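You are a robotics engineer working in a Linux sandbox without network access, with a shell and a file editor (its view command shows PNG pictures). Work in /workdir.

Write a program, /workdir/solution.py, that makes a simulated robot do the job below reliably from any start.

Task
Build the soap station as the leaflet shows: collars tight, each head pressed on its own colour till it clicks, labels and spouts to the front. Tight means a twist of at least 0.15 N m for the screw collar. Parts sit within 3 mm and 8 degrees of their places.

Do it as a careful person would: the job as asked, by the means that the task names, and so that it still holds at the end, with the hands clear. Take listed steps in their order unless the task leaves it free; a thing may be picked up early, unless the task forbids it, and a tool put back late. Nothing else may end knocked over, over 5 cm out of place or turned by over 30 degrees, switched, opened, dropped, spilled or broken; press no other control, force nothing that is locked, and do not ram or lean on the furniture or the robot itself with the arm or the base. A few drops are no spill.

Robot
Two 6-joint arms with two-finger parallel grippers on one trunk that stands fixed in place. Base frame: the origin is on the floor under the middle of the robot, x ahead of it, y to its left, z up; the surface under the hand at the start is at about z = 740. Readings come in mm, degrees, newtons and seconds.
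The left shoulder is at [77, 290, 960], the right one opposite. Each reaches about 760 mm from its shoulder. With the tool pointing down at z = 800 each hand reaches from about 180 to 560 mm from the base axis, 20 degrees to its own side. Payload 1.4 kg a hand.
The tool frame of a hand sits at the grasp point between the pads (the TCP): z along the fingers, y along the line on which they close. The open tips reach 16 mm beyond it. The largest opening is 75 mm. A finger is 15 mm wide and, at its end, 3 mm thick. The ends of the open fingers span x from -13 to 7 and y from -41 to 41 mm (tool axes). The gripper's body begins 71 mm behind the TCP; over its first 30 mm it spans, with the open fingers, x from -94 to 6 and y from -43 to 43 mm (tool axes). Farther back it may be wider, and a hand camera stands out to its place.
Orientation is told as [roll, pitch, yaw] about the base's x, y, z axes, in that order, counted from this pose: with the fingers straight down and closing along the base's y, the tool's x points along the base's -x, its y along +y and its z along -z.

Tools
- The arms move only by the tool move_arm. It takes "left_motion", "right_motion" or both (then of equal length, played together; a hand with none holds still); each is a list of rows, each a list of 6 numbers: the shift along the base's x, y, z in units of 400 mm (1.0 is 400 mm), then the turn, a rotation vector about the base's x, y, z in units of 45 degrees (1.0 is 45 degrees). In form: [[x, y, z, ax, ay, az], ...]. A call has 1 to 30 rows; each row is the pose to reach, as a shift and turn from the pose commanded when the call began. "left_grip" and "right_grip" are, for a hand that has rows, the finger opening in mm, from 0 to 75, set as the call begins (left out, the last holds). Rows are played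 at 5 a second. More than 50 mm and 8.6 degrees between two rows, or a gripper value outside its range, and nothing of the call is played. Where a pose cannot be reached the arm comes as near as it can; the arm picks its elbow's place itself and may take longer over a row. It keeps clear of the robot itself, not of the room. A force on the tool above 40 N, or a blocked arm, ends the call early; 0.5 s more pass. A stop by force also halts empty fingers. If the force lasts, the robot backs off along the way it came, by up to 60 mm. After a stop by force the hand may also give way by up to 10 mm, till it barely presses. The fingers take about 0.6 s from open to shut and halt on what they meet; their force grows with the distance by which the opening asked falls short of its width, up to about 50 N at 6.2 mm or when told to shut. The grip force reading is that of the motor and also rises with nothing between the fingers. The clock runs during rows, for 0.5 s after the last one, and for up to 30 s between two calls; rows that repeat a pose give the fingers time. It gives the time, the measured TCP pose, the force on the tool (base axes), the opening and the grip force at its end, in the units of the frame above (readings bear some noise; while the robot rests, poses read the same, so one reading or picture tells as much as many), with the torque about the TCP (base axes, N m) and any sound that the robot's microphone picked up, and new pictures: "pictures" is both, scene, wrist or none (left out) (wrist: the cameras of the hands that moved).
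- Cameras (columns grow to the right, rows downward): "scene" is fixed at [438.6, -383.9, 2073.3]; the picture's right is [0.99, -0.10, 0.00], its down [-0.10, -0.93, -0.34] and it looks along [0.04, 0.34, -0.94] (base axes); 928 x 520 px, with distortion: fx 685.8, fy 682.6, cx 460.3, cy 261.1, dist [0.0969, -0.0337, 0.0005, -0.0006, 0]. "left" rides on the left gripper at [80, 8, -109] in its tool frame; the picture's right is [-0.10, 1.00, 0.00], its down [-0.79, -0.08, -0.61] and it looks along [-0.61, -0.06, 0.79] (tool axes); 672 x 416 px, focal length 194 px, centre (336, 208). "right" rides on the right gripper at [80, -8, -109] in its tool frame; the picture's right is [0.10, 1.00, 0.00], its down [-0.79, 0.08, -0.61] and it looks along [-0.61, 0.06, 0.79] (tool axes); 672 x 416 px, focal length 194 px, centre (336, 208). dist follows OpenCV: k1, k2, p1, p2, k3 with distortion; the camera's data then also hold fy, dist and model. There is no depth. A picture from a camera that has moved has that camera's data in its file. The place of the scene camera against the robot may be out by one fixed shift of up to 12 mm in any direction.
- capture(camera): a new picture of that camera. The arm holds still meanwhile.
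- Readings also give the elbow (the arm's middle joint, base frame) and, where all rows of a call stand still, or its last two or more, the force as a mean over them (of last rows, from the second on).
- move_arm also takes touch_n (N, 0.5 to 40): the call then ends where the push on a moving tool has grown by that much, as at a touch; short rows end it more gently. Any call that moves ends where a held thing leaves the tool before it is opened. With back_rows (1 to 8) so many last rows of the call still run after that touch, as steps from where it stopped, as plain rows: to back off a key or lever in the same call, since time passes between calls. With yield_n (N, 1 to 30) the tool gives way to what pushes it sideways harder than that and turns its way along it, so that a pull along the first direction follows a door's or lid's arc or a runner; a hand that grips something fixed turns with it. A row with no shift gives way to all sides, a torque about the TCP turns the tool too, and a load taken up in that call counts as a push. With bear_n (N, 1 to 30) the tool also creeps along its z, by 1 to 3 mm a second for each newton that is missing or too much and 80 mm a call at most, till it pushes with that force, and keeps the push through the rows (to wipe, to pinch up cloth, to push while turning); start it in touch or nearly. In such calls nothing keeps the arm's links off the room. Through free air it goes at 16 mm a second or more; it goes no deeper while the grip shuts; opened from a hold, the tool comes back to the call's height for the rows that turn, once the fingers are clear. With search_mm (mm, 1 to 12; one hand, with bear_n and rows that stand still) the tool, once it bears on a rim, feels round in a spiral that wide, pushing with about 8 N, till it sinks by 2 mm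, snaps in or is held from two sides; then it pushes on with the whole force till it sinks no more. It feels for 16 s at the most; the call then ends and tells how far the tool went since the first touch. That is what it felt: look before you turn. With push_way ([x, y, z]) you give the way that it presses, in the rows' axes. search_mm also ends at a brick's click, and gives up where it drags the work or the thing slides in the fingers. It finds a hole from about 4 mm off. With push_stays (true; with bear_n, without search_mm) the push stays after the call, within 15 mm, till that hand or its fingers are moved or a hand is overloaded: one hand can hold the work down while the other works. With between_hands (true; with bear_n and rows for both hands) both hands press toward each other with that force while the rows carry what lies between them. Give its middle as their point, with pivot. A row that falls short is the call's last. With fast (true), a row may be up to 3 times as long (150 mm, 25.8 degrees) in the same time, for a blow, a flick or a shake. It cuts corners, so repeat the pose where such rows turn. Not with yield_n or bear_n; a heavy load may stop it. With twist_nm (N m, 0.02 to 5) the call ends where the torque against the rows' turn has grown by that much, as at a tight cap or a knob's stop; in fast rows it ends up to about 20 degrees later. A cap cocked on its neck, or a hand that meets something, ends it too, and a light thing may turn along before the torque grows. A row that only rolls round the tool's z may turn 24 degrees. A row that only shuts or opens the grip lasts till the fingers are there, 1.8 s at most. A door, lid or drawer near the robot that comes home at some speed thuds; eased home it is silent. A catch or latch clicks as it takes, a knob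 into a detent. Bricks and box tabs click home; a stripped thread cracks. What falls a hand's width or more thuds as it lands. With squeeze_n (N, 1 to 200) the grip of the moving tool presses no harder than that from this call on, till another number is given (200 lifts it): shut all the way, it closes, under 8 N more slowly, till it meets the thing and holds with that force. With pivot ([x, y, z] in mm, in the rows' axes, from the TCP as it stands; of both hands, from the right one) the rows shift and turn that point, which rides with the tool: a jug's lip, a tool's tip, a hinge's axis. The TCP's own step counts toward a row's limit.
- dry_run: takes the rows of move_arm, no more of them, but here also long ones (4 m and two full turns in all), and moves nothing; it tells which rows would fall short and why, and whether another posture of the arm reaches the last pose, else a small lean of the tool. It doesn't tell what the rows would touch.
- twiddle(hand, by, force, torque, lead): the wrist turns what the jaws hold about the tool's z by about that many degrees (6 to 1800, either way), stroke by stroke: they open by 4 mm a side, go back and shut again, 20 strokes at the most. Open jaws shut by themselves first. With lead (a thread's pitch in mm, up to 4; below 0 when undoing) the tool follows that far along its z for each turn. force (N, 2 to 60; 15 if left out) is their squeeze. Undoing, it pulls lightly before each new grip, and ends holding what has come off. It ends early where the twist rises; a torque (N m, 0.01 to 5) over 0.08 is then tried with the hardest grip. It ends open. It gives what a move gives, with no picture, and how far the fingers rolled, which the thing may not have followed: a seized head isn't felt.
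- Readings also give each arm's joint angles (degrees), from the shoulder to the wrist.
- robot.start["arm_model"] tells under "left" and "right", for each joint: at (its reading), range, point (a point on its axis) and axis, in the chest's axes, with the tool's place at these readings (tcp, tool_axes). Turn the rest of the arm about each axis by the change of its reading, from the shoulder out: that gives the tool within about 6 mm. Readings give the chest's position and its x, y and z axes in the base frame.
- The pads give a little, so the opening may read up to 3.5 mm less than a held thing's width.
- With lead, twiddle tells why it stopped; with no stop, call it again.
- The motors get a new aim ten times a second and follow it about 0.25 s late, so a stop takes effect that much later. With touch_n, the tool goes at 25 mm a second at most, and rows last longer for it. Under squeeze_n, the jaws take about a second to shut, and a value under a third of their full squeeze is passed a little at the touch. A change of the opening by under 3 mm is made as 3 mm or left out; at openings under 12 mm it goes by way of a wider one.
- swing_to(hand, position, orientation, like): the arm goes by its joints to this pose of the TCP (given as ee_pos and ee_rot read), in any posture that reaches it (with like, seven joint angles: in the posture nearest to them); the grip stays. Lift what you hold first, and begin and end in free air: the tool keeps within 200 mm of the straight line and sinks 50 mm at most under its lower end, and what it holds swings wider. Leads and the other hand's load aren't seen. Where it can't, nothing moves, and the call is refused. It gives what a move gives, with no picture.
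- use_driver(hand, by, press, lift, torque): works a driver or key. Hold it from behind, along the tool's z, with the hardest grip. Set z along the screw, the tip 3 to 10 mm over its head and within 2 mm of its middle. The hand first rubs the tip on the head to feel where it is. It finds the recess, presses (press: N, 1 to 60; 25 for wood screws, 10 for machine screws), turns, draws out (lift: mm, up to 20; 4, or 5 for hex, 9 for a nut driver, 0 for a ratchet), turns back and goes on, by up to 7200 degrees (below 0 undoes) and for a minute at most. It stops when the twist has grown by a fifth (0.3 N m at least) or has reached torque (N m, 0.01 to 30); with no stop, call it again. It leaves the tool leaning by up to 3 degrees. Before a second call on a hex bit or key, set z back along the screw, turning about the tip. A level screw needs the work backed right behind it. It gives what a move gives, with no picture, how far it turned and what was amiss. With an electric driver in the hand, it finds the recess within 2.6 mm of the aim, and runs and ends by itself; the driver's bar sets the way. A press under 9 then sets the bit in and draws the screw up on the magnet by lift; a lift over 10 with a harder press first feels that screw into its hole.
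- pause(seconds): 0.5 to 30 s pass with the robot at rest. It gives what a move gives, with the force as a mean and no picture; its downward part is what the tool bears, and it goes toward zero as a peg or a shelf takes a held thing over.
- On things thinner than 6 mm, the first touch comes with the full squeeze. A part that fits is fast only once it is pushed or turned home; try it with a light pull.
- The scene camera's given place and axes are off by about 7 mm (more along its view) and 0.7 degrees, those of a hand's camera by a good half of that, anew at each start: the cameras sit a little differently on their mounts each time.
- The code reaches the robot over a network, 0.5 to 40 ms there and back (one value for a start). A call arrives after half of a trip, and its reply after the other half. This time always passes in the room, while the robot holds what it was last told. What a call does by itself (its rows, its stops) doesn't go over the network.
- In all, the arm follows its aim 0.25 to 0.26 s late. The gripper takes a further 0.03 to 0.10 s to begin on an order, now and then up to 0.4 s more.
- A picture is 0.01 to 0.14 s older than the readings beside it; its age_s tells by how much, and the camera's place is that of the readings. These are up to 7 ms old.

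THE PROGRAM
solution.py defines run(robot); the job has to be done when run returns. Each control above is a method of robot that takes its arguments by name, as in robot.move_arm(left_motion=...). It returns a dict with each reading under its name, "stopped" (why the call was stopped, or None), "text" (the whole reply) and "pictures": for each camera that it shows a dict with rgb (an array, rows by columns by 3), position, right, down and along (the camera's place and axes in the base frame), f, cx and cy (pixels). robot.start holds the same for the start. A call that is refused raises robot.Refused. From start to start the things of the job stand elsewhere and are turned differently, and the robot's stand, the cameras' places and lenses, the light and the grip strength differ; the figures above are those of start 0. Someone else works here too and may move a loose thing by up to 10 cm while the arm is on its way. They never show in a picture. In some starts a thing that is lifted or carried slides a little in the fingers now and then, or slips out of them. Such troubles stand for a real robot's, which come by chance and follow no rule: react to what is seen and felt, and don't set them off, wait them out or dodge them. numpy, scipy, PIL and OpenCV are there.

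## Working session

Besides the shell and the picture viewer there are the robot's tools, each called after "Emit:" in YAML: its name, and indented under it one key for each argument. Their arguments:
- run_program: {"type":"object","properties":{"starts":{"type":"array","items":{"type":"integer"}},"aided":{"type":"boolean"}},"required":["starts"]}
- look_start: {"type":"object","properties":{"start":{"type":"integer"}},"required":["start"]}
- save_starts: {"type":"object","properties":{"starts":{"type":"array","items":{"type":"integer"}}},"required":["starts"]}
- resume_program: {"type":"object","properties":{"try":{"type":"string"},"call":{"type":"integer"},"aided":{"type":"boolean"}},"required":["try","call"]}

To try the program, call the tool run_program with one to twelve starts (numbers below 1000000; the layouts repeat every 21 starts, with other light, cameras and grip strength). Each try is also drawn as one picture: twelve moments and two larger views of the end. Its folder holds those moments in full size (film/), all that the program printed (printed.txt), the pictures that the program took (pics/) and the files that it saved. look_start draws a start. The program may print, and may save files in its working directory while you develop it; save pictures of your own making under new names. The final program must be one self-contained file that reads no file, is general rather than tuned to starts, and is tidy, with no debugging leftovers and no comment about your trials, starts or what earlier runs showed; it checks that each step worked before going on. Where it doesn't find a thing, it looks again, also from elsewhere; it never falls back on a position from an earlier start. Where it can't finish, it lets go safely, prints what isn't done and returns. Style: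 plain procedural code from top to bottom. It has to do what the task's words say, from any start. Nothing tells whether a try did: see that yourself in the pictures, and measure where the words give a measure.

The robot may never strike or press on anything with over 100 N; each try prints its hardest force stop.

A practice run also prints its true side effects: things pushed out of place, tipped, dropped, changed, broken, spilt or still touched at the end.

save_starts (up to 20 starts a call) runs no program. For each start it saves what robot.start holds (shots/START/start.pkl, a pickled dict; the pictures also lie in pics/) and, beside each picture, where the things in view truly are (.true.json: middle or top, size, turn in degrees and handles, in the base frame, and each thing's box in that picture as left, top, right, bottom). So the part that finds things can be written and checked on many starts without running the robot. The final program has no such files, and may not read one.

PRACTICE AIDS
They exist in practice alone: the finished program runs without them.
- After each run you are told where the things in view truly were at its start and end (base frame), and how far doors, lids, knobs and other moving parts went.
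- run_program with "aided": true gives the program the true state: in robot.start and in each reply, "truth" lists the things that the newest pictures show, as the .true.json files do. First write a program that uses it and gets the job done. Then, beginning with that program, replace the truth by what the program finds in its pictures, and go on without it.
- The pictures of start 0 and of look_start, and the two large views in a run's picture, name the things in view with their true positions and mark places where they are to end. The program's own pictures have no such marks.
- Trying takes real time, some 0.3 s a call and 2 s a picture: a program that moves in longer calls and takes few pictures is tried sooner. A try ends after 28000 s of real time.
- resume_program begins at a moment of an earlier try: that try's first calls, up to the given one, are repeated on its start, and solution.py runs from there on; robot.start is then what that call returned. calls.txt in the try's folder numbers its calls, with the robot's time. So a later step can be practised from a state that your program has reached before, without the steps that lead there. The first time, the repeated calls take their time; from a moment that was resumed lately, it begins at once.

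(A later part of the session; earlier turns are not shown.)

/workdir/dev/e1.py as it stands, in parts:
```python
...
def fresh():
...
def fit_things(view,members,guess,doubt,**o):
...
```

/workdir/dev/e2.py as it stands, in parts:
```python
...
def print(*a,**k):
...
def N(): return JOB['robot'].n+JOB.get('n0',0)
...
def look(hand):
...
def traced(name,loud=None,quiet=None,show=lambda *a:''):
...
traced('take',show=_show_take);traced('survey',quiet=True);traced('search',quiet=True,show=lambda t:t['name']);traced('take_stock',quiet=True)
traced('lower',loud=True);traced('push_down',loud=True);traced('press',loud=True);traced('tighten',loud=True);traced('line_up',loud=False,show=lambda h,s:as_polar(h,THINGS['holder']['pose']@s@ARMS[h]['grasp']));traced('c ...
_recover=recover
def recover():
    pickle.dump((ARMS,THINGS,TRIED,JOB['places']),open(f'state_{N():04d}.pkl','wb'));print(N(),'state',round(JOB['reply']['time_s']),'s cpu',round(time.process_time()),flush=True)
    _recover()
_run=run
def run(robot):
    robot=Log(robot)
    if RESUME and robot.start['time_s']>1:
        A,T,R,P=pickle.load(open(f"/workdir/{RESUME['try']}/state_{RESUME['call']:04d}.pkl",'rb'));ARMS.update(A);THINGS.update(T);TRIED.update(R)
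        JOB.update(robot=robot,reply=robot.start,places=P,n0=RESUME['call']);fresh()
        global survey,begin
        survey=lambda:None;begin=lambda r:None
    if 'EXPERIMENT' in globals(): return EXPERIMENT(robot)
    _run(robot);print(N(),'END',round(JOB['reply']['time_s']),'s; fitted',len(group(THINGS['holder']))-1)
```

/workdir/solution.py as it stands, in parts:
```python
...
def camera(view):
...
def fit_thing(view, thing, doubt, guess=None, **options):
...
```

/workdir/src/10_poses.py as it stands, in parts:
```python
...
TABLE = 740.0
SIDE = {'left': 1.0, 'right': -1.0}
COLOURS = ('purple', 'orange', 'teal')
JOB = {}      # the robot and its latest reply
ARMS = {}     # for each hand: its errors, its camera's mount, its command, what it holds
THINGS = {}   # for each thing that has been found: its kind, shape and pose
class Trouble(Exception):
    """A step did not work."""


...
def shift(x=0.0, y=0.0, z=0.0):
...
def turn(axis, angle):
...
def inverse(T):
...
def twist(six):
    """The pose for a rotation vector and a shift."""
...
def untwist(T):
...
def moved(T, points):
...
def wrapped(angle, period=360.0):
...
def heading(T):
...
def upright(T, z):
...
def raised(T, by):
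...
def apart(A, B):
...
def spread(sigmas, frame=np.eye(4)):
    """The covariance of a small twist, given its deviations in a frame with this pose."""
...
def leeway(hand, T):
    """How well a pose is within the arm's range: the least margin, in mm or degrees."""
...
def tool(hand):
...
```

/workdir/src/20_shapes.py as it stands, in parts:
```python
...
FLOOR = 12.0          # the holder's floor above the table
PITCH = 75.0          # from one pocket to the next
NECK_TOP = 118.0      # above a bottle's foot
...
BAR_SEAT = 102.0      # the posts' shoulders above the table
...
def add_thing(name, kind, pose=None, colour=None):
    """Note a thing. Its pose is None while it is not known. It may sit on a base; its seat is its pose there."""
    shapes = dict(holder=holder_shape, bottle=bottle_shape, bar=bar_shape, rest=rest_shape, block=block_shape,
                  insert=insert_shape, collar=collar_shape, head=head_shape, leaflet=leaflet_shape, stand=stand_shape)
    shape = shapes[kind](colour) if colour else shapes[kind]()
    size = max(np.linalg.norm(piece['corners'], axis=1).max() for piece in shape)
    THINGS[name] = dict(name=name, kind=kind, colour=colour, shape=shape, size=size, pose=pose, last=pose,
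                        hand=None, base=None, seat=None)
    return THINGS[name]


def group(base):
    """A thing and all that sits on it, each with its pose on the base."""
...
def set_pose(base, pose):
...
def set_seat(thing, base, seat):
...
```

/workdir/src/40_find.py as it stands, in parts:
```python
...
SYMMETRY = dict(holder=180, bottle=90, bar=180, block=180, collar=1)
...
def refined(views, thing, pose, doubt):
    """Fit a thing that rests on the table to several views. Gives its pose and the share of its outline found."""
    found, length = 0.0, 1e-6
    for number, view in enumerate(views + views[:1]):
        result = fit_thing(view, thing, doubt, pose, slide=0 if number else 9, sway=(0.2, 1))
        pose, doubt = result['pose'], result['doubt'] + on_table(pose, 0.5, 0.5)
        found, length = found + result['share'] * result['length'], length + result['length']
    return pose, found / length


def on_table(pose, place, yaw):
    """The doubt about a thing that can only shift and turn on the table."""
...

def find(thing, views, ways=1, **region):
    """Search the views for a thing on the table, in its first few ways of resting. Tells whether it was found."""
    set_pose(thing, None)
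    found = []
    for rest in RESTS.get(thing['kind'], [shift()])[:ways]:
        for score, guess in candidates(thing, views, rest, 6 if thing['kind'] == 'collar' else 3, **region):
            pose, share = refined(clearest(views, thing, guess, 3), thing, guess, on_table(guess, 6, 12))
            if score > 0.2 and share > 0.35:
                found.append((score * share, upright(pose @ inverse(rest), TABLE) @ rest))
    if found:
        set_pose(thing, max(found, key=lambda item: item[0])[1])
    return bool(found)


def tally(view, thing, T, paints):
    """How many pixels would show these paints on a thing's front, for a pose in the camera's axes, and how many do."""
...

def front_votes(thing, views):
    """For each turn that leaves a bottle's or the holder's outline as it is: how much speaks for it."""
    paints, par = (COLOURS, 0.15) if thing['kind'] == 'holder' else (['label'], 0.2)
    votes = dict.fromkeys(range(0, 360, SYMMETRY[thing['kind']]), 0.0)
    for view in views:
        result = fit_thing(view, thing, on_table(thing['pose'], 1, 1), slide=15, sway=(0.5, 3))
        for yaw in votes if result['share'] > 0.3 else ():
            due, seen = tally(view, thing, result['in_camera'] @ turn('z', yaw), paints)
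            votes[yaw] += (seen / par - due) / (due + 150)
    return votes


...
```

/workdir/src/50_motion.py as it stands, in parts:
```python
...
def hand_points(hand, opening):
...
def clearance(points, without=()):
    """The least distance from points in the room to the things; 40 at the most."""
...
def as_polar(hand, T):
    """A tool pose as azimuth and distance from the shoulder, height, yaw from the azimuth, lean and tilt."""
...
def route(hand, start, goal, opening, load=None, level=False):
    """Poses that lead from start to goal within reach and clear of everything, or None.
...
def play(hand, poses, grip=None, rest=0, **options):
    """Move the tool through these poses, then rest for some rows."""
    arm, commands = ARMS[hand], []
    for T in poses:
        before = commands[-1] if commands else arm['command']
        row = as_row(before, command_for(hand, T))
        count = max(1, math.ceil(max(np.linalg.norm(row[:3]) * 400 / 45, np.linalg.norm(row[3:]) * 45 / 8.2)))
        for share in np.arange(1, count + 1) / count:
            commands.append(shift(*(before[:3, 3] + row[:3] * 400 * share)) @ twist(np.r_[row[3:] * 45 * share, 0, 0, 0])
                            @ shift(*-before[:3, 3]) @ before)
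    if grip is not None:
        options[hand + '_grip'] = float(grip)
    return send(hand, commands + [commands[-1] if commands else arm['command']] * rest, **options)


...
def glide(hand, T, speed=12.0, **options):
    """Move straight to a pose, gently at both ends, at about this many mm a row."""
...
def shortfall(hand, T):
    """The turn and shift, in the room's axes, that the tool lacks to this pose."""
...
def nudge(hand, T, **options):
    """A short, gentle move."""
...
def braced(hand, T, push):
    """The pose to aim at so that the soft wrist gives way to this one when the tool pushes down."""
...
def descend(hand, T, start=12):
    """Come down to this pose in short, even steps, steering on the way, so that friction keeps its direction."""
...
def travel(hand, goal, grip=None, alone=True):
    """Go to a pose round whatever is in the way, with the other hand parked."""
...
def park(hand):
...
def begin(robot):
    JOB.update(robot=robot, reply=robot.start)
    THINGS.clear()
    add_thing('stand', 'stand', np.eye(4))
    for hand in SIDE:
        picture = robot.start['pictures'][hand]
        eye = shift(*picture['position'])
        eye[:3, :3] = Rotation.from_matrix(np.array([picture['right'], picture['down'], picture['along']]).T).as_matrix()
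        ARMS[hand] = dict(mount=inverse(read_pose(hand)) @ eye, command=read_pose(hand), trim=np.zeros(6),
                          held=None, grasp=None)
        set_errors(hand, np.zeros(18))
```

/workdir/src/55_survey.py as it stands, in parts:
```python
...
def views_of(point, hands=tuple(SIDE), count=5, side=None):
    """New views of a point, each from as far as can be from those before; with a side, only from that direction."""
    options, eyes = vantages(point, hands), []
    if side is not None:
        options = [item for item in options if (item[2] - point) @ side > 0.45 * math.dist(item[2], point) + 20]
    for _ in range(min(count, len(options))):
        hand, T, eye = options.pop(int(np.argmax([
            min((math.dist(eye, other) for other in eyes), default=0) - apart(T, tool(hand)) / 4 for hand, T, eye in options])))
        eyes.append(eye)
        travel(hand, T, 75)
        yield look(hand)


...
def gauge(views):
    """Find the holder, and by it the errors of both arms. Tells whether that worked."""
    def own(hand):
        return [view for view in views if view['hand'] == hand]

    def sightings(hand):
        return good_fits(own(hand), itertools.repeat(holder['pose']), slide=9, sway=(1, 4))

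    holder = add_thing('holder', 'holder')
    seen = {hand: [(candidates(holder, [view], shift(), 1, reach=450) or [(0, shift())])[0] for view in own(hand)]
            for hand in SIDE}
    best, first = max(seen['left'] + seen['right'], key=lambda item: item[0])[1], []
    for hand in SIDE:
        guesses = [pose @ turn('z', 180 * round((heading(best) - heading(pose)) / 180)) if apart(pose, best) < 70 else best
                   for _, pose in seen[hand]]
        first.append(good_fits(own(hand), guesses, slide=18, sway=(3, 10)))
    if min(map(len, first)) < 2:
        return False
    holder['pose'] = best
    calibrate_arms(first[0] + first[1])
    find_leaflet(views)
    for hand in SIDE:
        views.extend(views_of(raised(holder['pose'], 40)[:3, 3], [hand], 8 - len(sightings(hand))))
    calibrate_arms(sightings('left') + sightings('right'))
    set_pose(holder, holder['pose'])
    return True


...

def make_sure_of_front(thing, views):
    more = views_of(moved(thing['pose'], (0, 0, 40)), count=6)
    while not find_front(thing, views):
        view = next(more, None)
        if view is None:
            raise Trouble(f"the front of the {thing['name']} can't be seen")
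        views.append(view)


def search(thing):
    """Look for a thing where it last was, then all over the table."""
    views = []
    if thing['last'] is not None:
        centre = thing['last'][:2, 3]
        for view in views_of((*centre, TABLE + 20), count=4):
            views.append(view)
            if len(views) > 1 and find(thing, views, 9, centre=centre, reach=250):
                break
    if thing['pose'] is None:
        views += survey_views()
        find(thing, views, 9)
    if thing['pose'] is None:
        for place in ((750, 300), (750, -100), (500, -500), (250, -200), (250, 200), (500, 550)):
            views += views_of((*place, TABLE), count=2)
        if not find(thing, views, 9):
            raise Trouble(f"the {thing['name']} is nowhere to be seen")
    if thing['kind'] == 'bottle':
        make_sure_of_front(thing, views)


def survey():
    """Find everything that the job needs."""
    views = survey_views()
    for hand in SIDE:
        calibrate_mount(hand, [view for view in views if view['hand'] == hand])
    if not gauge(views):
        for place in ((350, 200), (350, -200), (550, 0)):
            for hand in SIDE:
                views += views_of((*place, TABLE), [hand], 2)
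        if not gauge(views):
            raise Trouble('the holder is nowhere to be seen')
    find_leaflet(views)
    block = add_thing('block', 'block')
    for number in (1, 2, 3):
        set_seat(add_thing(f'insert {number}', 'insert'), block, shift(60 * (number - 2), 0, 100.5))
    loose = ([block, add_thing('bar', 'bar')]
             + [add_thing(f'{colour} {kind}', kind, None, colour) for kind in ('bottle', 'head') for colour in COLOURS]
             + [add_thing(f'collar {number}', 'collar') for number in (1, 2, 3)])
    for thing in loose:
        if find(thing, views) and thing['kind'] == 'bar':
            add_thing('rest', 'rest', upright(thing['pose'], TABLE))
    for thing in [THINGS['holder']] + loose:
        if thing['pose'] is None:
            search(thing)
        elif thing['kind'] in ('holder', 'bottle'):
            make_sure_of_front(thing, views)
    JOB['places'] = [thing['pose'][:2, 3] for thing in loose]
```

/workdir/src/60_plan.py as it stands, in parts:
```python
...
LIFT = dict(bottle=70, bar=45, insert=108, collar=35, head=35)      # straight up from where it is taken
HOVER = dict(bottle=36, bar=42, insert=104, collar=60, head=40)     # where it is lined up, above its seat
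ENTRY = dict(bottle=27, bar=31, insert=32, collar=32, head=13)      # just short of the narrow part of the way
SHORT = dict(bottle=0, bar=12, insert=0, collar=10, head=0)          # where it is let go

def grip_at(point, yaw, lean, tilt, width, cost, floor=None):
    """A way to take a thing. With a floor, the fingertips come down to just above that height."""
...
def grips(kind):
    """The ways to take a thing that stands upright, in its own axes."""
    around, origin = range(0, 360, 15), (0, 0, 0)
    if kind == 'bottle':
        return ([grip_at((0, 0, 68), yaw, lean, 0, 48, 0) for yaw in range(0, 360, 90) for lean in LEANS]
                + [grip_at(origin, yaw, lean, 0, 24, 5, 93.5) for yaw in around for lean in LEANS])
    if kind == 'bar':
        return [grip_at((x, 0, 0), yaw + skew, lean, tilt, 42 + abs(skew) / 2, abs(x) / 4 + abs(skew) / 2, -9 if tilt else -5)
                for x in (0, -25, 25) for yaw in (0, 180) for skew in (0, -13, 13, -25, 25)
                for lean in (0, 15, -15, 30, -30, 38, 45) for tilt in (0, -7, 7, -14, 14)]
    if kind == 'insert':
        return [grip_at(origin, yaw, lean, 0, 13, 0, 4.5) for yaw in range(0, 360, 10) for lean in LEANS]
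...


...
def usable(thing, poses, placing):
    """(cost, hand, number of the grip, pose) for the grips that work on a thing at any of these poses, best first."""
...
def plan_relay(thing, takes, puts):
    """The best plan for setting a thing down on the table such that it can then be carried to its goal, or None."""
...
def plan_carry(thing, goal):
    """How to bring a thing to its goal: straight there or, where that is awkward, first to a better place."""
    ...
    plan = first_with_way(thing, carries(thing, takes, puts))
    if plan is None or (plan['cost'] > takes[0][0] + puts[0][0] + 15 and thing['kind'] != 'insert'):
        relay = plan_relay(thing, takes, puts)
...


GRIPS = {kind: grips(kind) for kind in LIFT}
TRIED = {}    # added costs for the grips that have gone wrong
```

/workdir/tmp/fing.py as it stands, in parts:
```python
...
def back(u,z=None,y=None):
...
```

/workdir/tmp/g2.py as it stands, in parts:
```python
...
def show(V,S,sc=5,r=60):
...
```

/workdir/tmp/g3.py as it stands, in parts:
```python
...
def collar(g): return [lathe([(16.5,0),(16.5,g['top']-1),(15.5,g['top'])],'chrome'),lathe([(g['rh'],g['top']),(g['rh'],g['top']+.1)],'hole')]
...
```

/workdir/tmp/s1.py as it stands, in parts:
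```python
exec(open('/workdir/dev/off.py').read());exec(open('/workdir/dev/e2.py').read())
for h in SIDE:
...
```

View /workdir/tmp/o.png

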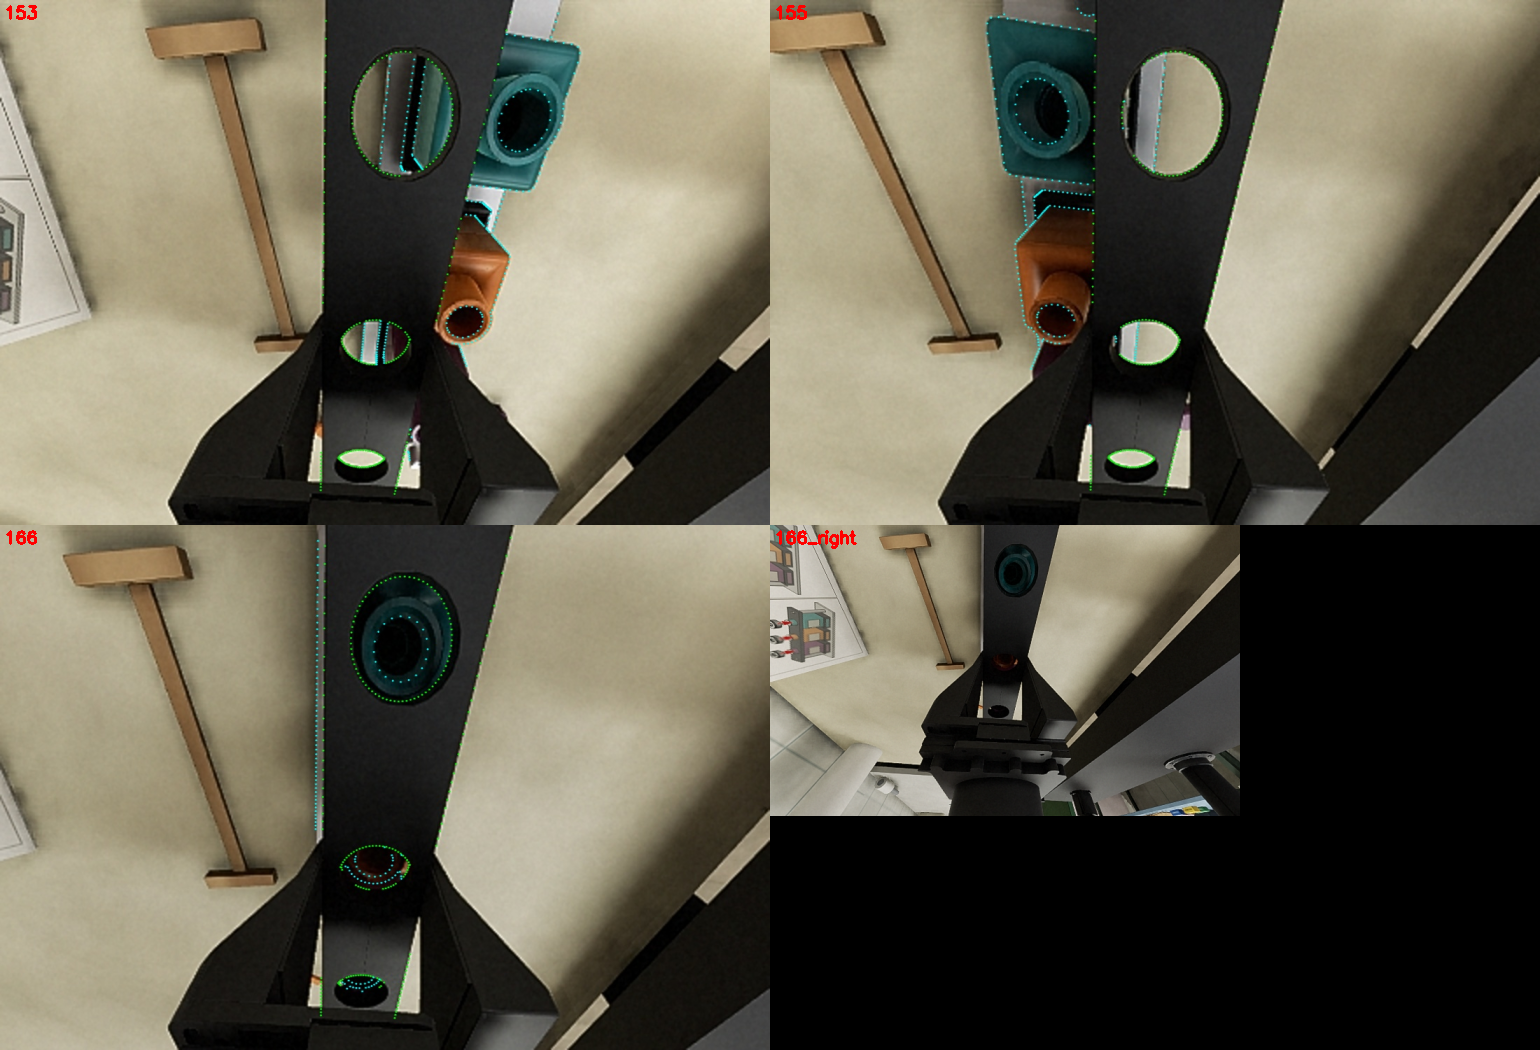

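```bash
cd /workdir; cp -r src tmp/src_v1; python - <<'E'
def sub(f,a,b,new):
    s=open(f).read();i=s.index(a);j=s.index(b,i) if b else len(s);open(f,'w').write(s[:i]+new+s[j:])
def rep(f,a,b):
    s=open(f).read();assert s.count(a)==1,(f,a,s.count(a));open(f,'w').write(s.replace(a,b))
rep('src/10_poses.py','''    """A step did not work."""
''','''    """A step did not work; it may be tried again."""


class Stuck(Exception):
    """The job can't be finished."""
''')
rep('src/20_shapes.py',"hand=None, base=None, seat=None)\n    return","hand=None, base=None, seat=None, votes=0)\n    return")
f='src/40_find.py'
rep(f,'''        result = fit_thing(view, thing, doubt, pose, slide=0 if number else 9, sway=(0.2, 1))''','''        result = fit_things(view, group(thing), pose, doubt, slide=0 if number else 9, sway=(0.2, 1))''')
rep(f,'''            pose, share = refined(clearest''','''            if thing['kind'] in ('holder', 'block') and thing['last'] is not None:
                guess = turned_like(guess, thing['last'])
            pose, share = refined(clearest''')
rep(f,'''def find(thing''','''def turned_like(pose, other):
    """A pose, or the same turned round, whichever is more like another."""
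    return pose @ turn('z', 180 * round((heading(other) - heading(pose)) / 180))


def find(thing''')
rep(f,'''        set_pose(thing, max(found, key=lambda item: item[0])[1])
''','''        set_pose(thing, max(found, key=lambda item: item[0])[1])
        thing['votes'] = 0
        if thing['kind'] == 'bar' and thing['pose'][2, 3] > TABLE + 6:
            add_thing('rest', 'rest', upright(thing['pose'], TABLE))
''')
sub(f,'def front_votes',None,'''def front_votes(thing, view):
    """For each turn that leaves a bottle's or the holder's outline as it is: how much a view speaks for it."""
    paints, par = (COLOURS, 0.15) if thing['kind'] == 'holder' else (['label'], 0.2)
    result = fit_thing(view, thing, on_table(thing['pose'], 1, 1), slide=15, sway=(0.5, 3))
    due, seen = np.transpose([tally(view, thing, result['in_camera'] @ turn('z', yaw), paints)
                              for yaw in range(0, 360, SYMMETRY[thing['kind']])])
    return (seen / par - due) / (due + 150) * (result['share'] > 0.3)


def find_front(thing, views):
    """Turn a bottle's or the holder's pose so that its label or name plates are most likely in front."""
    votes = thing['votes'] + sum(front_votes(thing, view) for view in views)
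    set_pose(thing, thing['pose'] @ turn('z', votes.argmax() * SYMMETRY[thing['kind']]))
    thing['votes'] = np.roll(votes, -votes.argmax())


def front_in_doubt(thing):
    return thing['kind'] in ('holder', 'bottle') and thing['votes'][0] < thing['votes'][1:].max() + 0.5
''')
f='src/55_survey.py'
rep(f,'''        guesses = [pose @ turn('z', 180 * round((heading(best) - heading(pose)) / 180)) if apart(pose, best) < 70 else best
                   for _, pose in seen[hand]]''','''        guesses = [turned_like(pose, best) if apart(pose, best) < 70 else best for _, pose in seen[hand]]''')
rep(f,'''        eyes.append(eye)
        travel(hand, T, 75)
        yield look(hand)''','''        eyes.append(eye)
        if route(hand, tool(hand), T, 75):
            travel(hand, T, 75)
            yield look(hand)''')
sub(f,'def make_sure_of_front','def search','''def make_sure_of_front(thing, views):
    """Tell the front from these views and, while it is in doubt, from views of the two likeliest sides."""
    find_front(thing, views)
    sides = [-(thing['pose'] @ turn('z', k * SYMMETRY[thing['kind']]))[:3, 1] for k in np.argsort(-thing['votes'])[:2]]
    middle = moved(thing['pose'], (0, 0, 45))
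    more = itertools.chain(*(views_of(middle, count=2, side=side) for side in sides))
    while front_in_doubt(thing) and (view := next(more, None)):
        find_front(thing, [view])
    if thing['kind'] == 'holder' and front_in_doubt(thing):
        raise Stuck("the front of the holder can't be told")


''')
rep(f,'''raise Trouble(f"the {thing['name']} is nowhere to be seen")
    if thing['kind'] == 'bottle':''','''raise Stuck(f"the {thing['name']} is nowhere to be seen")
    if thing['kind'] in ('holder', 'bottle'):''')
rep(f,"raise Trouble('the holder is nowhere","raise Stuck('the holder is nowhere")
rep(f,'''        if find(thing, views) and thing['kind'] == 'bar':
            add_thing('rest', 'rest', upright(thing['pose'], TABLE))
''','''        find(thing, views)
''')
f='src/60_plan.py'
rep(f,'''abs(x) / 4 + abs(skew) / 2, -9 if tilt else -5)
''','''abs(x) / 4 + abs(skew) / 2 + 10 * (floor > 0), floor)
''')
rep(f,'''for lean in (0, 15, -15, 30, -30, 38, 45) for tilt in (0, -7, 7, -14, 14)]''','''for lean in (0, 15, -15, 30, -30, 38, 45)
                for tilt, floor in ((0, -5), (0, 3), (-7, -9), (7, -9), (-14, -9), (14, -9))]''')
sub(f,"    if plan is None or (plan['cost']","GRIPS =",'''    needed = plan is None or front_in_doubt(thing)
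    if needed or (plan['cost'] > takes[0][0] + puts[0][0] + 15 and thing['kind'] != 'insert'):
        relay = plan_relay(thing, takes, puts)
        if relay and (needed or relay['cost'] + 8 < plan['cost']):
            return relay
    return plan


''')
rep(f,"SHORT = dict(bottle=0, bar=12, insert=0, collar=10, head=0)          #","SHORT = dict(bottle=0, bar=12, insert=0, collar=10, head=0)         #")
E
cat > src/70_job.py <<'E'
# ---------------------------------------------------------------- taking and putting

SQUEEZE = dict(bottle=25, bar=50, insert=30, collar=35, head=50)
SEATS = dict(bottle=FLOOR, bar=BAR_SEAT, insert=FLOOR + NECK_TOP, collar=118.0, head=152.0)
LOWEST = dict(bottle=-1, bar=7, insert=-1, collar=8, head=2)           # how far a part is lowered, above its seat
FAR_ENOUGH = dict(bottle=8, bar=14, insert=12, collar=22, head=8)      # held back above this, it has not gone in
LOOSE = dict(collar=6.0, head=2.0)                                     # how high it rests until it is fastened


def lost(thing):
    """Forget where a thing is, with all that sits on it, and give the trouble to raise."""
    set_pose(THINGS[thing['base'] or thing['name']], None)
    return Trouble(f"the {thing['name']} is no longer where it was")


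def take_stock(view, point):
    """Make sure that the loose things near a point have not been moved."""
    for thing in THINGS.values():
        if (thing['kind'] in ('block', *LIFT) and thing['base'] is None and thing['hand'] is None
                and math.dist(thing['pose'][:2, 3], point[:2]) < thing['size'] + 130):
            result = fit_things(view, group(thing), thing['pose'], on_table(thing['pose'], 4, 4), slide=9, sway=(0.3, 1.5))
            if result['length'] > 40 and result['share'] < 0.25:
                raise lost(thing)


def check_label(view, thing):
    """Make sure that a view agrees with where a bottle's label is taken to be."""
    votes = front_votes(thing, view)
    if votes[0] < votes.max() - 0.5:
        thing.update(base=None, seat=None, votes=0)
        make_sure_of_front(thing, [view])
        raise Trouble(f"the label of the {thing['name']} is on another side")


def see_loose(view, thing, pose, doubt, slide=0):
    """Correct the pose of a thing that is to be taken. Gives the pose and the doubt that is left."""
    base = THINGS[thing['base'] or thing['name']]
    members = [(other, inverse(thing['seat']) @ seat) for other, seat in group(base)] if thing['base'] else group(base)
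    result = fit_things(view, members, pose, doubt, slide=slide)
    if (result['share'] < 0.3 and (slide or result['length'] > 30)) or apart(result['pose'], thing['pose']) > 16:
        raise lost(thing)
    return result['pose'], result['doubt']


def see_held(view):
    """Correct the grasp by a picture: the thing may have sunk or swung between the fingers."""
    arm, thing = ARMS[view['hand']], THINGS[view['held']]
    pose = camera(view) @ inverse(arm['grasp'] @ arm['mount'])
    pads = arm['grasp'] @ shift(z=8)
    swing = (6, 4, 8) if thing['kind'] == 'bar' else (0.5, 3, 0.5)
    doubt = (spread((*swing, 0.4, 0.4, 0.4), pads) + spread((0, 0, 3, 0, 0, 4), shift(*pads[:3, 3]))
             + spread((0, 0, 0, 1, 0, 1), pads) * (thing['size'] > 110))
    result = fit_thing(view, thing, doubt, pose, sway=(0, 0), slide=9)
    if result['share'] > 0.3:
        view['grasp'] = arm['grasp'] = inverse(arm['mount'] @ result['in_camera'])


def holds(hand):
    return JOB['reply'][hand + '_opening'] > 6


def shut(hand, thing, grip, squeeze):
    play(hand, [], grip=0, rest=6, squeeze_n=squeeze)
    if not (holds(hand) and grip['width'] * 0.7 - 3 < JOB['reply'][hand + '_opening'] < grip['width'] + 6):
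        play(hand, [], grip=grip['opening'], rest=3)
        glide(hand, raised(tool(hand), 35))
        raise Trouble(f"the fingers missed the {thing['name']}")


def let_go(hand, rise):
    """Open the fingers and go straight up."""
    T = tool(hand)
    play(hand, [], grip=min(75, JOB['reply'][hand + '_opening'] + 12), rest=4)
    ARMS[hand].update(held=None, grasp=None)
    glide(hand, raised(T, rise))


def take(hand, thing, grip):
    arm, lift = ARMS[hand], LIFT[thing['kind']]
    travel(hand, raised(thing['pose'] @ grip['pose'], min(lift, 70)), grip['opening'])
    view = look(hand)
    take_stock(view, thing['pose'][:3, 3])
    eye = inverse(thing['pose']) @ camera(view)
    pose, doubt = see_loose(view, thing, thing['pose'], on_table(thing['pose'], 4, 3) + spread((0.3, 0.3, 0.3, 1, 1, 1), eye)
                            + spread((0, 0, 0, 0, 0, 2), inverse(upright(thing['pose'], 0)) @ thing['pose']), slide=12)
    if thing['kind'] == 'bottle':
        check_label(view, thing)
    for attempt in range(3):
        descend(hand, pose @ grip['pose'], 9)
        pose, doubt = see_loose(look(hand), thing, pose, doubt)
        miss = (inverse(pose @ grip['pose']) @ tool(hand))[:3, 3]
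        if np.abs(miss).max() < 2.5:
            break
    shut(hand, thing, grip, SQUEEZE[thing['kind']])
    grasp = inverse(pose) @ tool(hand)
    arm.update(held=thing['name'], grasp=grasp @ shift(y=-(inverse(grip['pose']) @ grasp)[1, 3]))
    thing.update(hand=hand, pose=pose)
    glide(hand, raised(pose @ grasp, lift))
    if not holds(hand):
        raise Trouble(f"the {thing['name']} slipped out")
    see_held(look(hand))


def lower(hand, T, start, end):
    """Go down towards a pose, from one height above it to another, until something holds the tool back."""
    descend(hand, raised(T, start))
    for height in np.linspace(start, end, math.ceil((start - end) / 4) + 1)[1:]:
        nudge(hand, raised(T, height))
        lag = -shortfall(hand, raised(T, height))[5]
        if lag > 4.5:
            nudge(hand, raised(T, height + lag - 1))
            return


def set_down(hand, pose):
    """Put the held thing on the table, or back where it came from."""
    thing = THINGS[ARMS[hand]['held']]
    travel(hand, raised(pose @ ARMS[hand]['grasp'], LIFT[thing['kind']]))
    see_held(look(hand))
    lower(hand, pose @ ARMS[hand]['grasp'], 10, -6)
    if apart(pose, thing['pose']) > 1:
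        thing.update(base=None, seat=None)
    thing.update(hand=None, pose=pose, last=pose)
    let_go(hand, LIFT[thing['kind']])


def see_station(view, station=None, doubt=None):
    """Where the holder lies for this hand in this posture, and the doubt about it. An earlier result may be given."""
    holder = THINGS['holder']
    if station is not None:
        result = fit_things(view, group(holder), station, doubt)
        return result['pose'], result['doubt']
    for sway, slide in (((0.5, 2.5), 6), ((1.5, 6), 21)):
        result = fit_things(view, group(holder), holder['pose'], spread(np.full(6, 0.01)), sway=sway, slide=slide)
        if result['share'] > 0.27:
            return result['pose'], result['doubt']
    raise lost(holder)


def see_place(view, station, seat):
    """Where a part is to go: the bottle and what is already on it have some play."""
    stack = [(thing, inverse(seat) @ place) for thing, place in group(THINGS['holder'])[1:]
             if thing['kind'] != 'bar' and apart(raised(place, seat[2, 3] - place[2, 3]), seat) < 10]
    if not stack:
        return station @ seat
    return fit_things(view, stack[1:] or stack, station @ seat, spread((0.2, 0.2, 0.5, 0.8, 0.8, 0.1)), sway=(0, 0))['pose']


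def line_up(hand, seat):
    """Bring the held part over its seat by what the camera shows. Gives the pose that it is to have."""
    arm = ARMS[hand]
    kind = THINGS[arm['held']]['kind']
    station, doubt, goal = None, None, THINGS['holder']['pose'] @ seat
    travel(hand, raised(goal @ arm['grasp'], HOVER[kind]))
    for aside, height in dict(bar=((-40, 42), (40, 42)), insert=((0, 104), (0, 45))).get(kind, ((0, HOVER[kind]),)):
        if station is not None and not aside:
            glide(hand, raised(goal @ arm['grasp'], HOVER[kind]))
        T = raised(goal @ shift(y=aside) @ arm['grasp'], height)
        if aside or station is not None:
            glide(hand, T if leeway(hand, T) > 2 else raised(goal @ arm['grasp'], height))
        view = look(hand)
        see_held(view)
        station, doubt = see_station(view, station, doubt)
        goal = station @ seat if kind == 'bar' else see_place(view, station, seat)
    glide(hand, raised(goal @ arm['grasp'], height))
    return goal


def put(hand, seat):
    """Lower the held part into or onto its place and let it go. If it is held back, try a little to each side."""
    arm, holder = ARMS[hand], THINGS['holder']
    thing = THINGS[arm['held']]
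    kind = thing['kind']
    for x, y in ((0, 0), (0, 0), (2, 0), (-2, 0), (0, 2), (0, -2)):
        goal = line_up(hand, seat) @ shift(x, y)
        lower(hand, goal @ arm['grasp'], ENTRY[kind], LOWEST[kind])
        see_held(look(hand))
        if (inverse(goal) @ tool(hand) @ inverse(arm['grasp']))[2, 3] < FAR_ENOUGH[kind]:
            thing.update(hand=None, seen=False, fast=kind not in LOOSE, clicked=False, turned=0)
            set_seat(thing, holder, raised(seat, LOOSE.get(kind, 0)))
            let_go(hand, 70 if kind == 'bottle' else 50)
            return
        glide(hand, raised(goal @ arm['grasp'], HOVER[kind]))
    raise Trouble(f"the {thing['name']} does not go in")


def see_seated(view, thing, seat):
    """Where a seat is for this hand, and the turn and shift by which the part on it is off; None if that doesn't show."""
    goal = see_station(view)[0] @ seat
    tip = 1 if thing['kind'] in LOOSE else 2
    result = fit_thing(view, thing, spread((tip, tip, 5, 1, 1, 6)), goal @ inverse(seat) @ thing['seat'], sway=(0, 0), slide=12)
    return goal, untwist(inverse(goal) @ result['pose']) if result['share'] > 0.33 else None


def check(thing, seat):
    """Make sure that a part sits in its place, as far down as it should by now; if not, note where it is."""
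    holder, hand, last = THINGS['holder'], min(SIDE, key=lambda hand: apart(tool(hand), thing['pose'])), None
    for view in itertools.chain([look(hand)], views_of(thing['pose'][:3, 3], count=3)):
        error = see_seated(view, thing, seat)[1]
        if error is None:
            continue
        last, room = error, 3 if thing['fast'] else 3 + 3 * LOOSE[thing['kind']]
        if (np.abs(error[:2]).max() < 6 and np.hypot(*error[3:5]) < 3 and -4 < error[5] < room
                and (abs(error[2]) < 5 or not thing['fast'] or thing['kind'] in ('insert', 'collar'))):
            if thing['kind'] == 'bottle':
                check_label(view, thing)
            thing['seen'] = True
            return
    if thing['clicked'] or thing['turned']:
        thing.update(seen=True, fast=False)
    else:
        thing.update(base=None, seat=None)
        set_pose(thing, None if last is None else holder['pose'] @ seat @ twist(last))
    raise Trouble(f"the {thing['name']} does not sit right")


# ---------------------------------------------------------------- fastening

def collar_grip(pose, yaw, lean):
    return shift(*pose[:3, 3]) @ grip_at((0, 0, 0), yaw, lean, 0, 33, 0, 4.5)['pose']


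def plan_strokes(thing):
    """The hand, the lean and the first and last yaw for the longest clockwise strokes on a collar."""
    best = None
    for hand, lean in itertools.product(SIDE, (0, 10, 20, 30, 40)):
        yaws = as_polar(hand, thing['pose'])[0] + np.arange(100, -101, -5)
        points = hand_points(hand, 45)
        poses = [collar_grip(raised(thing['pose'], -LOOSE['collar']), yaw, lean) for yaw in yaws]
        fine = [min(leeway(hand, T), leeway(hand, raised(T, 50))) > 6 and clearance(moved(T, points), [thing['name']]) > 3.5
                for T in poses]
        runs, count = ndimage.label(fine)
        for part in (yaws[runs == number + 1] for number in range(count)):
            merit = np.ptp(part) - 1.5 * lean - apart(tool(hand), thing['pose']) / 15
            if np.ptp(part) >= 30 and (best is None or merit > best[0]):
                best = merit, hand, lean, part[0], part[-1]
    if best is None:
        raise Stuck(f"the {thing['name']} can't be turned")
    return best[1:]


def tighten(thing, seat):
    """Screw a collar down, stroke by stroke, until the twist has risen well above what is asked."""
    def twist_now():
        return JOB['reply'][hand + '_torque'][2]

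    hand, lean, first, last = plan_strokes(thing)
    travel(hand, raised(collar_grip(thing['pose'], first, lean), 42), 45)
    goal, error = see_seated(look(hand), thing, seat)
    pose = goal @ shift(*np.clip(thing['seat'][:3, 3] - seat[:3, 3] if error is None else error[3:], (-2, -2, 0), (2, 2, 8)))
    descend(hand, collar_grip(pose, first, lean), 9)
    levels = []
    while thing['turned'] < 1800:
        shut(hand, thing, dict(width=33, opening=45), 50)
        yaw, careful = first, 0
        while yaw > last:
            step = min(4 if careful else 40, yaw - last)
            pose[2, 3] = max(goal[2, 3], pose[2, 3] - step * 3 / 360)
            poses = [raised(collar_grip(pose, yaw - step * share, lean), -3) for share in np.linspace(0, 1, int(step / 8) + 2)[1:]]
            stopped = play(hand, poses, may_stop=True, **({} if careful else dict(twist_nm=0.22)))
            reached = yaw + wrapped(as_polar(hand, tool(hand))[[0, 3]].sum() - yaw) if stopped else yaw - step
            thing['turned'], yaw = thing['turned'] + max(yaw - reached, 1), reached
            level = np.median(levels) if levels else 0.0
            if careful and twist_now() > level + 0.33:
                nudge(hand, collar_grip(pose, yaw + 6, lean))
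                let_go(hand, 50)
                thing.update(seen=False, fast=True)
                set_seat(thing, THINGS['holder'], seat)
                return
            if stopped or twist_now() > level + 0.2:
                careful = 6
            elif not careful:
                levels.append(twist_now())
            careful = max(0, careful - 1)
        play(hand, [], grip=45, rest=4)
        play(hand, [collar_grip(pose, yaw, lean) for yaw in np.linspace(last, first, int((first - last) / 8) + 2)])
    glide(hand, raised(tool(hand), 50))
    thing.update(base=None, seat=None)
    raise Trouble(f"the {thing['name']} does not get tight")


def push_down(hand, T):
    """Push down from a pose, ever harder, until there is a click. Tells whether there was one."""
    idle, push = JOB['reply'][hand + '_contact_force'][2], 0
    for depth in range(3, 50, 3):
        stopped = nudge(hand, braced(hand, raised(T, -depth), push), may_stop=True)
        if 'snap' in str(JOB['reply'].get('heard')):
            return True
        if stopped or np.linalg.norm(shortfall(hand, T)[3:5]) > 14:
            break
        push = JOB['reply'][hand + '_contact_force'][2] - idle
        push = push + 2 if push > 4 else 0
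    return False


def press(thing, seat):
    """Take hold of a head on its stem, turn its spout to the front and push until it clicks."""
    options = usable(thing, [thing['pose']], False)
    if not options:
        raise Stuck(f"the {thing['name']} can't be pressed")
    _, hand, number, _ = options[0]
    grip = GRIPS['head'][number]
    mark_tried(thing, hand, number)
    travel(hand, raised(thing['pose'] @ grip['pose'], LIFT['head']), grip['opening'])
    goal, error = see_seated(look(hand), thing, seat)
    if error is None:
        thing['seen'] = False
        raise Trouble(f"the {thing['name']} does not show on its stem")
    goal = goal @ shift(*error[3:])
    descend(hand, goal @ turn('z', error[2]) @ grip['pose'], 9)
    shut(hand, thing, grip, SQUEEZE['head'])
    T = goal @ grip['pose']
    nudge(hand, T)
    thing['clicked'] = thing['clicked'] or push_down(hand, T)
    glide(hand, raised(T, -3), 6)
    let_go(hand, 50)
    if not thing['clicked']:
        raise Trouble(f"the {thing['name']} does not click")
    thing.update(seen=False, fast=True)
    set_seat(thing, THINGS['holder'], seat)


# ---------------------------------------------------------------- the job

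def empty_hands():
    """Put back what a hand still holds, and open fingers that are shut on something that stays."""
    for hand, arm in ARMS.items():
        if arm['held'] and holds(hand):
            set_down(hand, THINGS[arm['held']]['pose'])
        elif arm['held']:
            THINGS[arm['held']].update(hand=None, base=None, seat=None, pose=None, last=tool(hand))
            arm.update(held=None, grasp=None)
        elif arm['shut']:
            let_go(hand, 50)


def recover():
    empty_hands()
    for thing in list(THINGS.values()):
        if thing['pose'] is None and thing['base'] is None:
            search(thing)


def bring(kind, colour, seat):
    """Carry the handiest fitting part to a seat on the holder, or first to a better place on the table."""
    holder = THINGS['holder']
    plans = [(plan_carry(thing, holder['pose'] @ seat), thing) for thing in THINGS.values()
             if thing['kind'] == kind and thing['base'] != 'holder' and thing['colour'] in (None, colour)]
    if not any(plan for plan, _ in plans):
        raise Trouble(f'no {kind} for the {colour} pocket can be brought')
    plan, thing = min((item for item in plans if item[0]), key=lambda item: item[0]['cost'] + 8 * ('relay' in item[0]))
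    mark_tried(thing, plan['hand'], plan['number'])
    take(plan['hand'], thing, plan['grip'])
    if 'relay' not in plan:
        put(plan['hand'], inverse(holder['pose']) @ plan['goal'])
        return
    set_down(plan['hand'], plan['goal'])
    if front_in_doubt(thing):
        make_sure_of_front(thing, [look(plan['hand'])])


def fit_part(kind, colour, x):
    """Bring, check and fasten one part, and deal with what goes wrong on the way. Tells whether it is done."""
    seat, troubles = shift(x, 0, SEATS[kind]), 0
    for step in range(14):
        try:
            recover()
            thing = next((thing for thing, place in group(THINGS['holder'])
                          if thing['kind'] == kind and abs(place[0, 3] - x) < 1), None)
            if thing is None:
                bring(kind, colour, seat)
            elif not thing['seen']:
                check(thing, upright(thing['seat'], SEATS[kind]))
            elif not thing['fast']:
                (tighten if kind == 'collar' else press)(thing, upright(thing['seat'], SEATS[kind]))
            else:
                return True
        except Trouble as trouble:
            print(f'Trouble: {trouble}')
            troubles += 1
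            if troubles == 4:
                break
    return False


def assemble():
    """Do the leaflet's steps in their order. Within a step the farthest pocket comes first; one that fails, again at the end."""
    pockets = sorted(zip(COLOURS, (-PITCH, 0, PITCH)),
                     key=lambda pocket: -np.linalg.norm(moved(THINGS['holder']['pose'], (pocket[1], 0, 0))))
    for kind in SEATS:
        left = [('middle', 0)] if kind == 'bar' else pockets
        for attempt in range(2):
            left = [pocket for pocket in left if not fit_part(kind, *pocket)]
        if left:
            raise Stuck(f'the {kind} for the {left[0][0]} pocket could not be fitted')


def run(robot):
    begin(robot)
    try:
        survey()
        assemble()
    except (Trouble, Stuck) as reason:
        print(f'Not done: {reason}, and the steps after it are left')
    for step in (empty_hands, lambda: park('left'), lambda: park('right')):
        try:
            step()
        except Trouble as trouble:
            print(f'Not done: {trouble}')
E
python - <<'E'
def rep(f,a,b):
    s=open(f).read();assert s.count(a)==1,(f,a,s.count(a));open(f,'w').write(s.replace(a,b))
import os;os.chdir('/workdir')
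rep('src/50_motion.py',"""        options[hand + '_grip'] = float(grip)
""","""        options[hand + '_grip'], arm['shut'] = float(grip), grip == 0
""")
rep('src/50_motion.py',"held=None, grasp=None)\n        set_errors","held=None, grasp=None, shut=False)\n        set_errors")
rep('src/60_plan.py',"""GRIPS = {kind: grips(kind) for kind in LIFT}
TRIED = {}    # added costs for the grips that have gone wrong""","""def mark_tried(thing, hand, number):
    \"\"\"Should this thing have to be gripped again, another grip is preferred.\"\"\"
    TRIED[thing['name'], hand, number] = TRIED.get((thing['name'], hand, number), 0) + 2


GRIPS = {kind: grips(kind) for kind in LIFT}
TRIED = {}""")
s=open('dev/e2.py').read()
a=s.index("traced('lower'");b=s.index("_recover=recover")
s=s[:a]+"""traced('lower',loud=True);traced('push_down',loud=True);traced('press',show=lambda t,s:t['name']);traced('tighten',loud=True);traced('line_up',loud=False,show=lambda h,s:as_polar(h,THINGS['holder']['pose']@s@ARMS[h]['grasp']));traced('check');traced('set_down');traced('let_go',loud=False)
traced('make_sure_of_front',quiet=True,show=lambda t,v:t['name']);traced('check_label',quiet=True)
_see_station=see_station
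def see_station(view,*a):
    st,d=_see_station(view,*a)
    if view['held']:
        P=inverse(st)@camera(view)@inverse(view['grasp']@ARMS[view['hand']]['mount']);print('    EST',view['held'],P[:3,3],round(heading(P),1))
    return st,d
"""+s[b:]
s=s.replace("def recover():\n    pickle","def recover():\n    if JOB.get('saved')==N(): return _recover()\n    JOB['saved']=N();pickle")
s=s.replace("ARMS.update(A);THINGS.update(T);TRIED.update(R)","ARMS.update(A);THINGS.update(T);TRIED.update(R)\n        for a in A.values(): a.setdefault('shut',False)\n        for t in T.values():\n            for k,v in dict(seen=True,fast=True,clicked=False,turned=0,votes=np.array([9.,0,0,0])).items(): t.setdefault(k,v)")
open('dev/e2.py','w').write(s)
E
python build.py dev/aid.py dev/e1.py dev/e2.py; python -c "import runpy;runpy.run_path('solution.py')"; echo '{"try":"runs/023_start9","call":547}' > tmp/resume.json
```

```text
(no output)
```

Emit:
resume_program:
  try: "runs/023_start9"
  call: 547
  aided: true

```text
start 9: the program ran to its end; ended at 1102 s after 152 calls; force stops 0; side effects: none; picture: runs/026_start9/film.png
truly, at the start (base frame, mm): soap station holder middle [365.0, -143.0, 799.0], turned -75.0 degrees; locking bar middle [555.0, -154.0, 757.0], turned -100.0 degrees; soap bottle middle [539.0, 51.0, 799.0], turned 21.0 degrees; pump insert middle [630.0, -354.0, 808.0], turned -125.0 degrees; lotion bottle middle [533.0, 322.0, 799.0], turned 71.0 degrees; pump insert middle [596.0, -403.0, 808.0], turned -125.0 degrees; gel bottle middle [540.0, 159.0, 799.0], turned -30.0 degrees; pump insert middle [561.0, -452.0, 808.0], turned -125.0 degrees; screw collar middle [306.0, -364.0, 749.0], turned -164.0 degrees; pump head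 middle [448.0, 61.0, 749.0], turned -117.0 degrees; screw collar middle [447.0, -345.0, 749.0], turned -65.0 degrees; pump head middle [416.0, 159.0, 749.0], turned -83.0 degrees; screw collar middle [363.0, -385.0, 749.0], turned -82.0 degrees; pump head middle [437.0, 294.0, 749.0], turned 154.0 degrees; bar rest middle [555.0, -154.0, 746.0], turned -100.0 degrees; pump holder middle [596.0, -403.0, 790.0], turned -125.0 degrees
truly, at the end (base frame, mm): soap station holder middle [365.0, -143.0, 799.0], turned -75.0 degrees; locking bar middle [366.0, -142.0, 848.0], turned -75.0 degrees; soap bottle middle [346.0, -70.0, 811.0], turned -76.0 degrees; pump insert middle [346.0, -70.0, 838.0], turned -122.0 degrees; lotion bottle middle [366.0, -143.0, 811.0], turned -75.0 degrees; pump insert middle [365.0, -143.0, 838.0], turned -124.0 degrees; gel bottle middle [385.0, -215.0, 811.0], turned -76.0 degrees; pump insert middle [386.0, -216.0, 838.0], turned -122.0 degrees; screw collar middle [366.0, -143.0, 867.0], turned -175.0 degrees; pump head middle [333.0, -73.0, 901.0], turned -75.0 degrees; screw collar middle [346.0, -70.0, 867.0], turned -93.0 degrees; pump head middle [353.0, -146.0, 901.0], turned -75.0 degrees; screw collar middle [385.0, -215.0, 867.0], turned -88.0 degrees; pump head middle [372.0, -219.0, 901.0], turned -75.0 degrees; pump holder middle [596.0, -403.0, 790.0], turned -125.0 degrees
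699 699 END 1102 s; fitted 13
```

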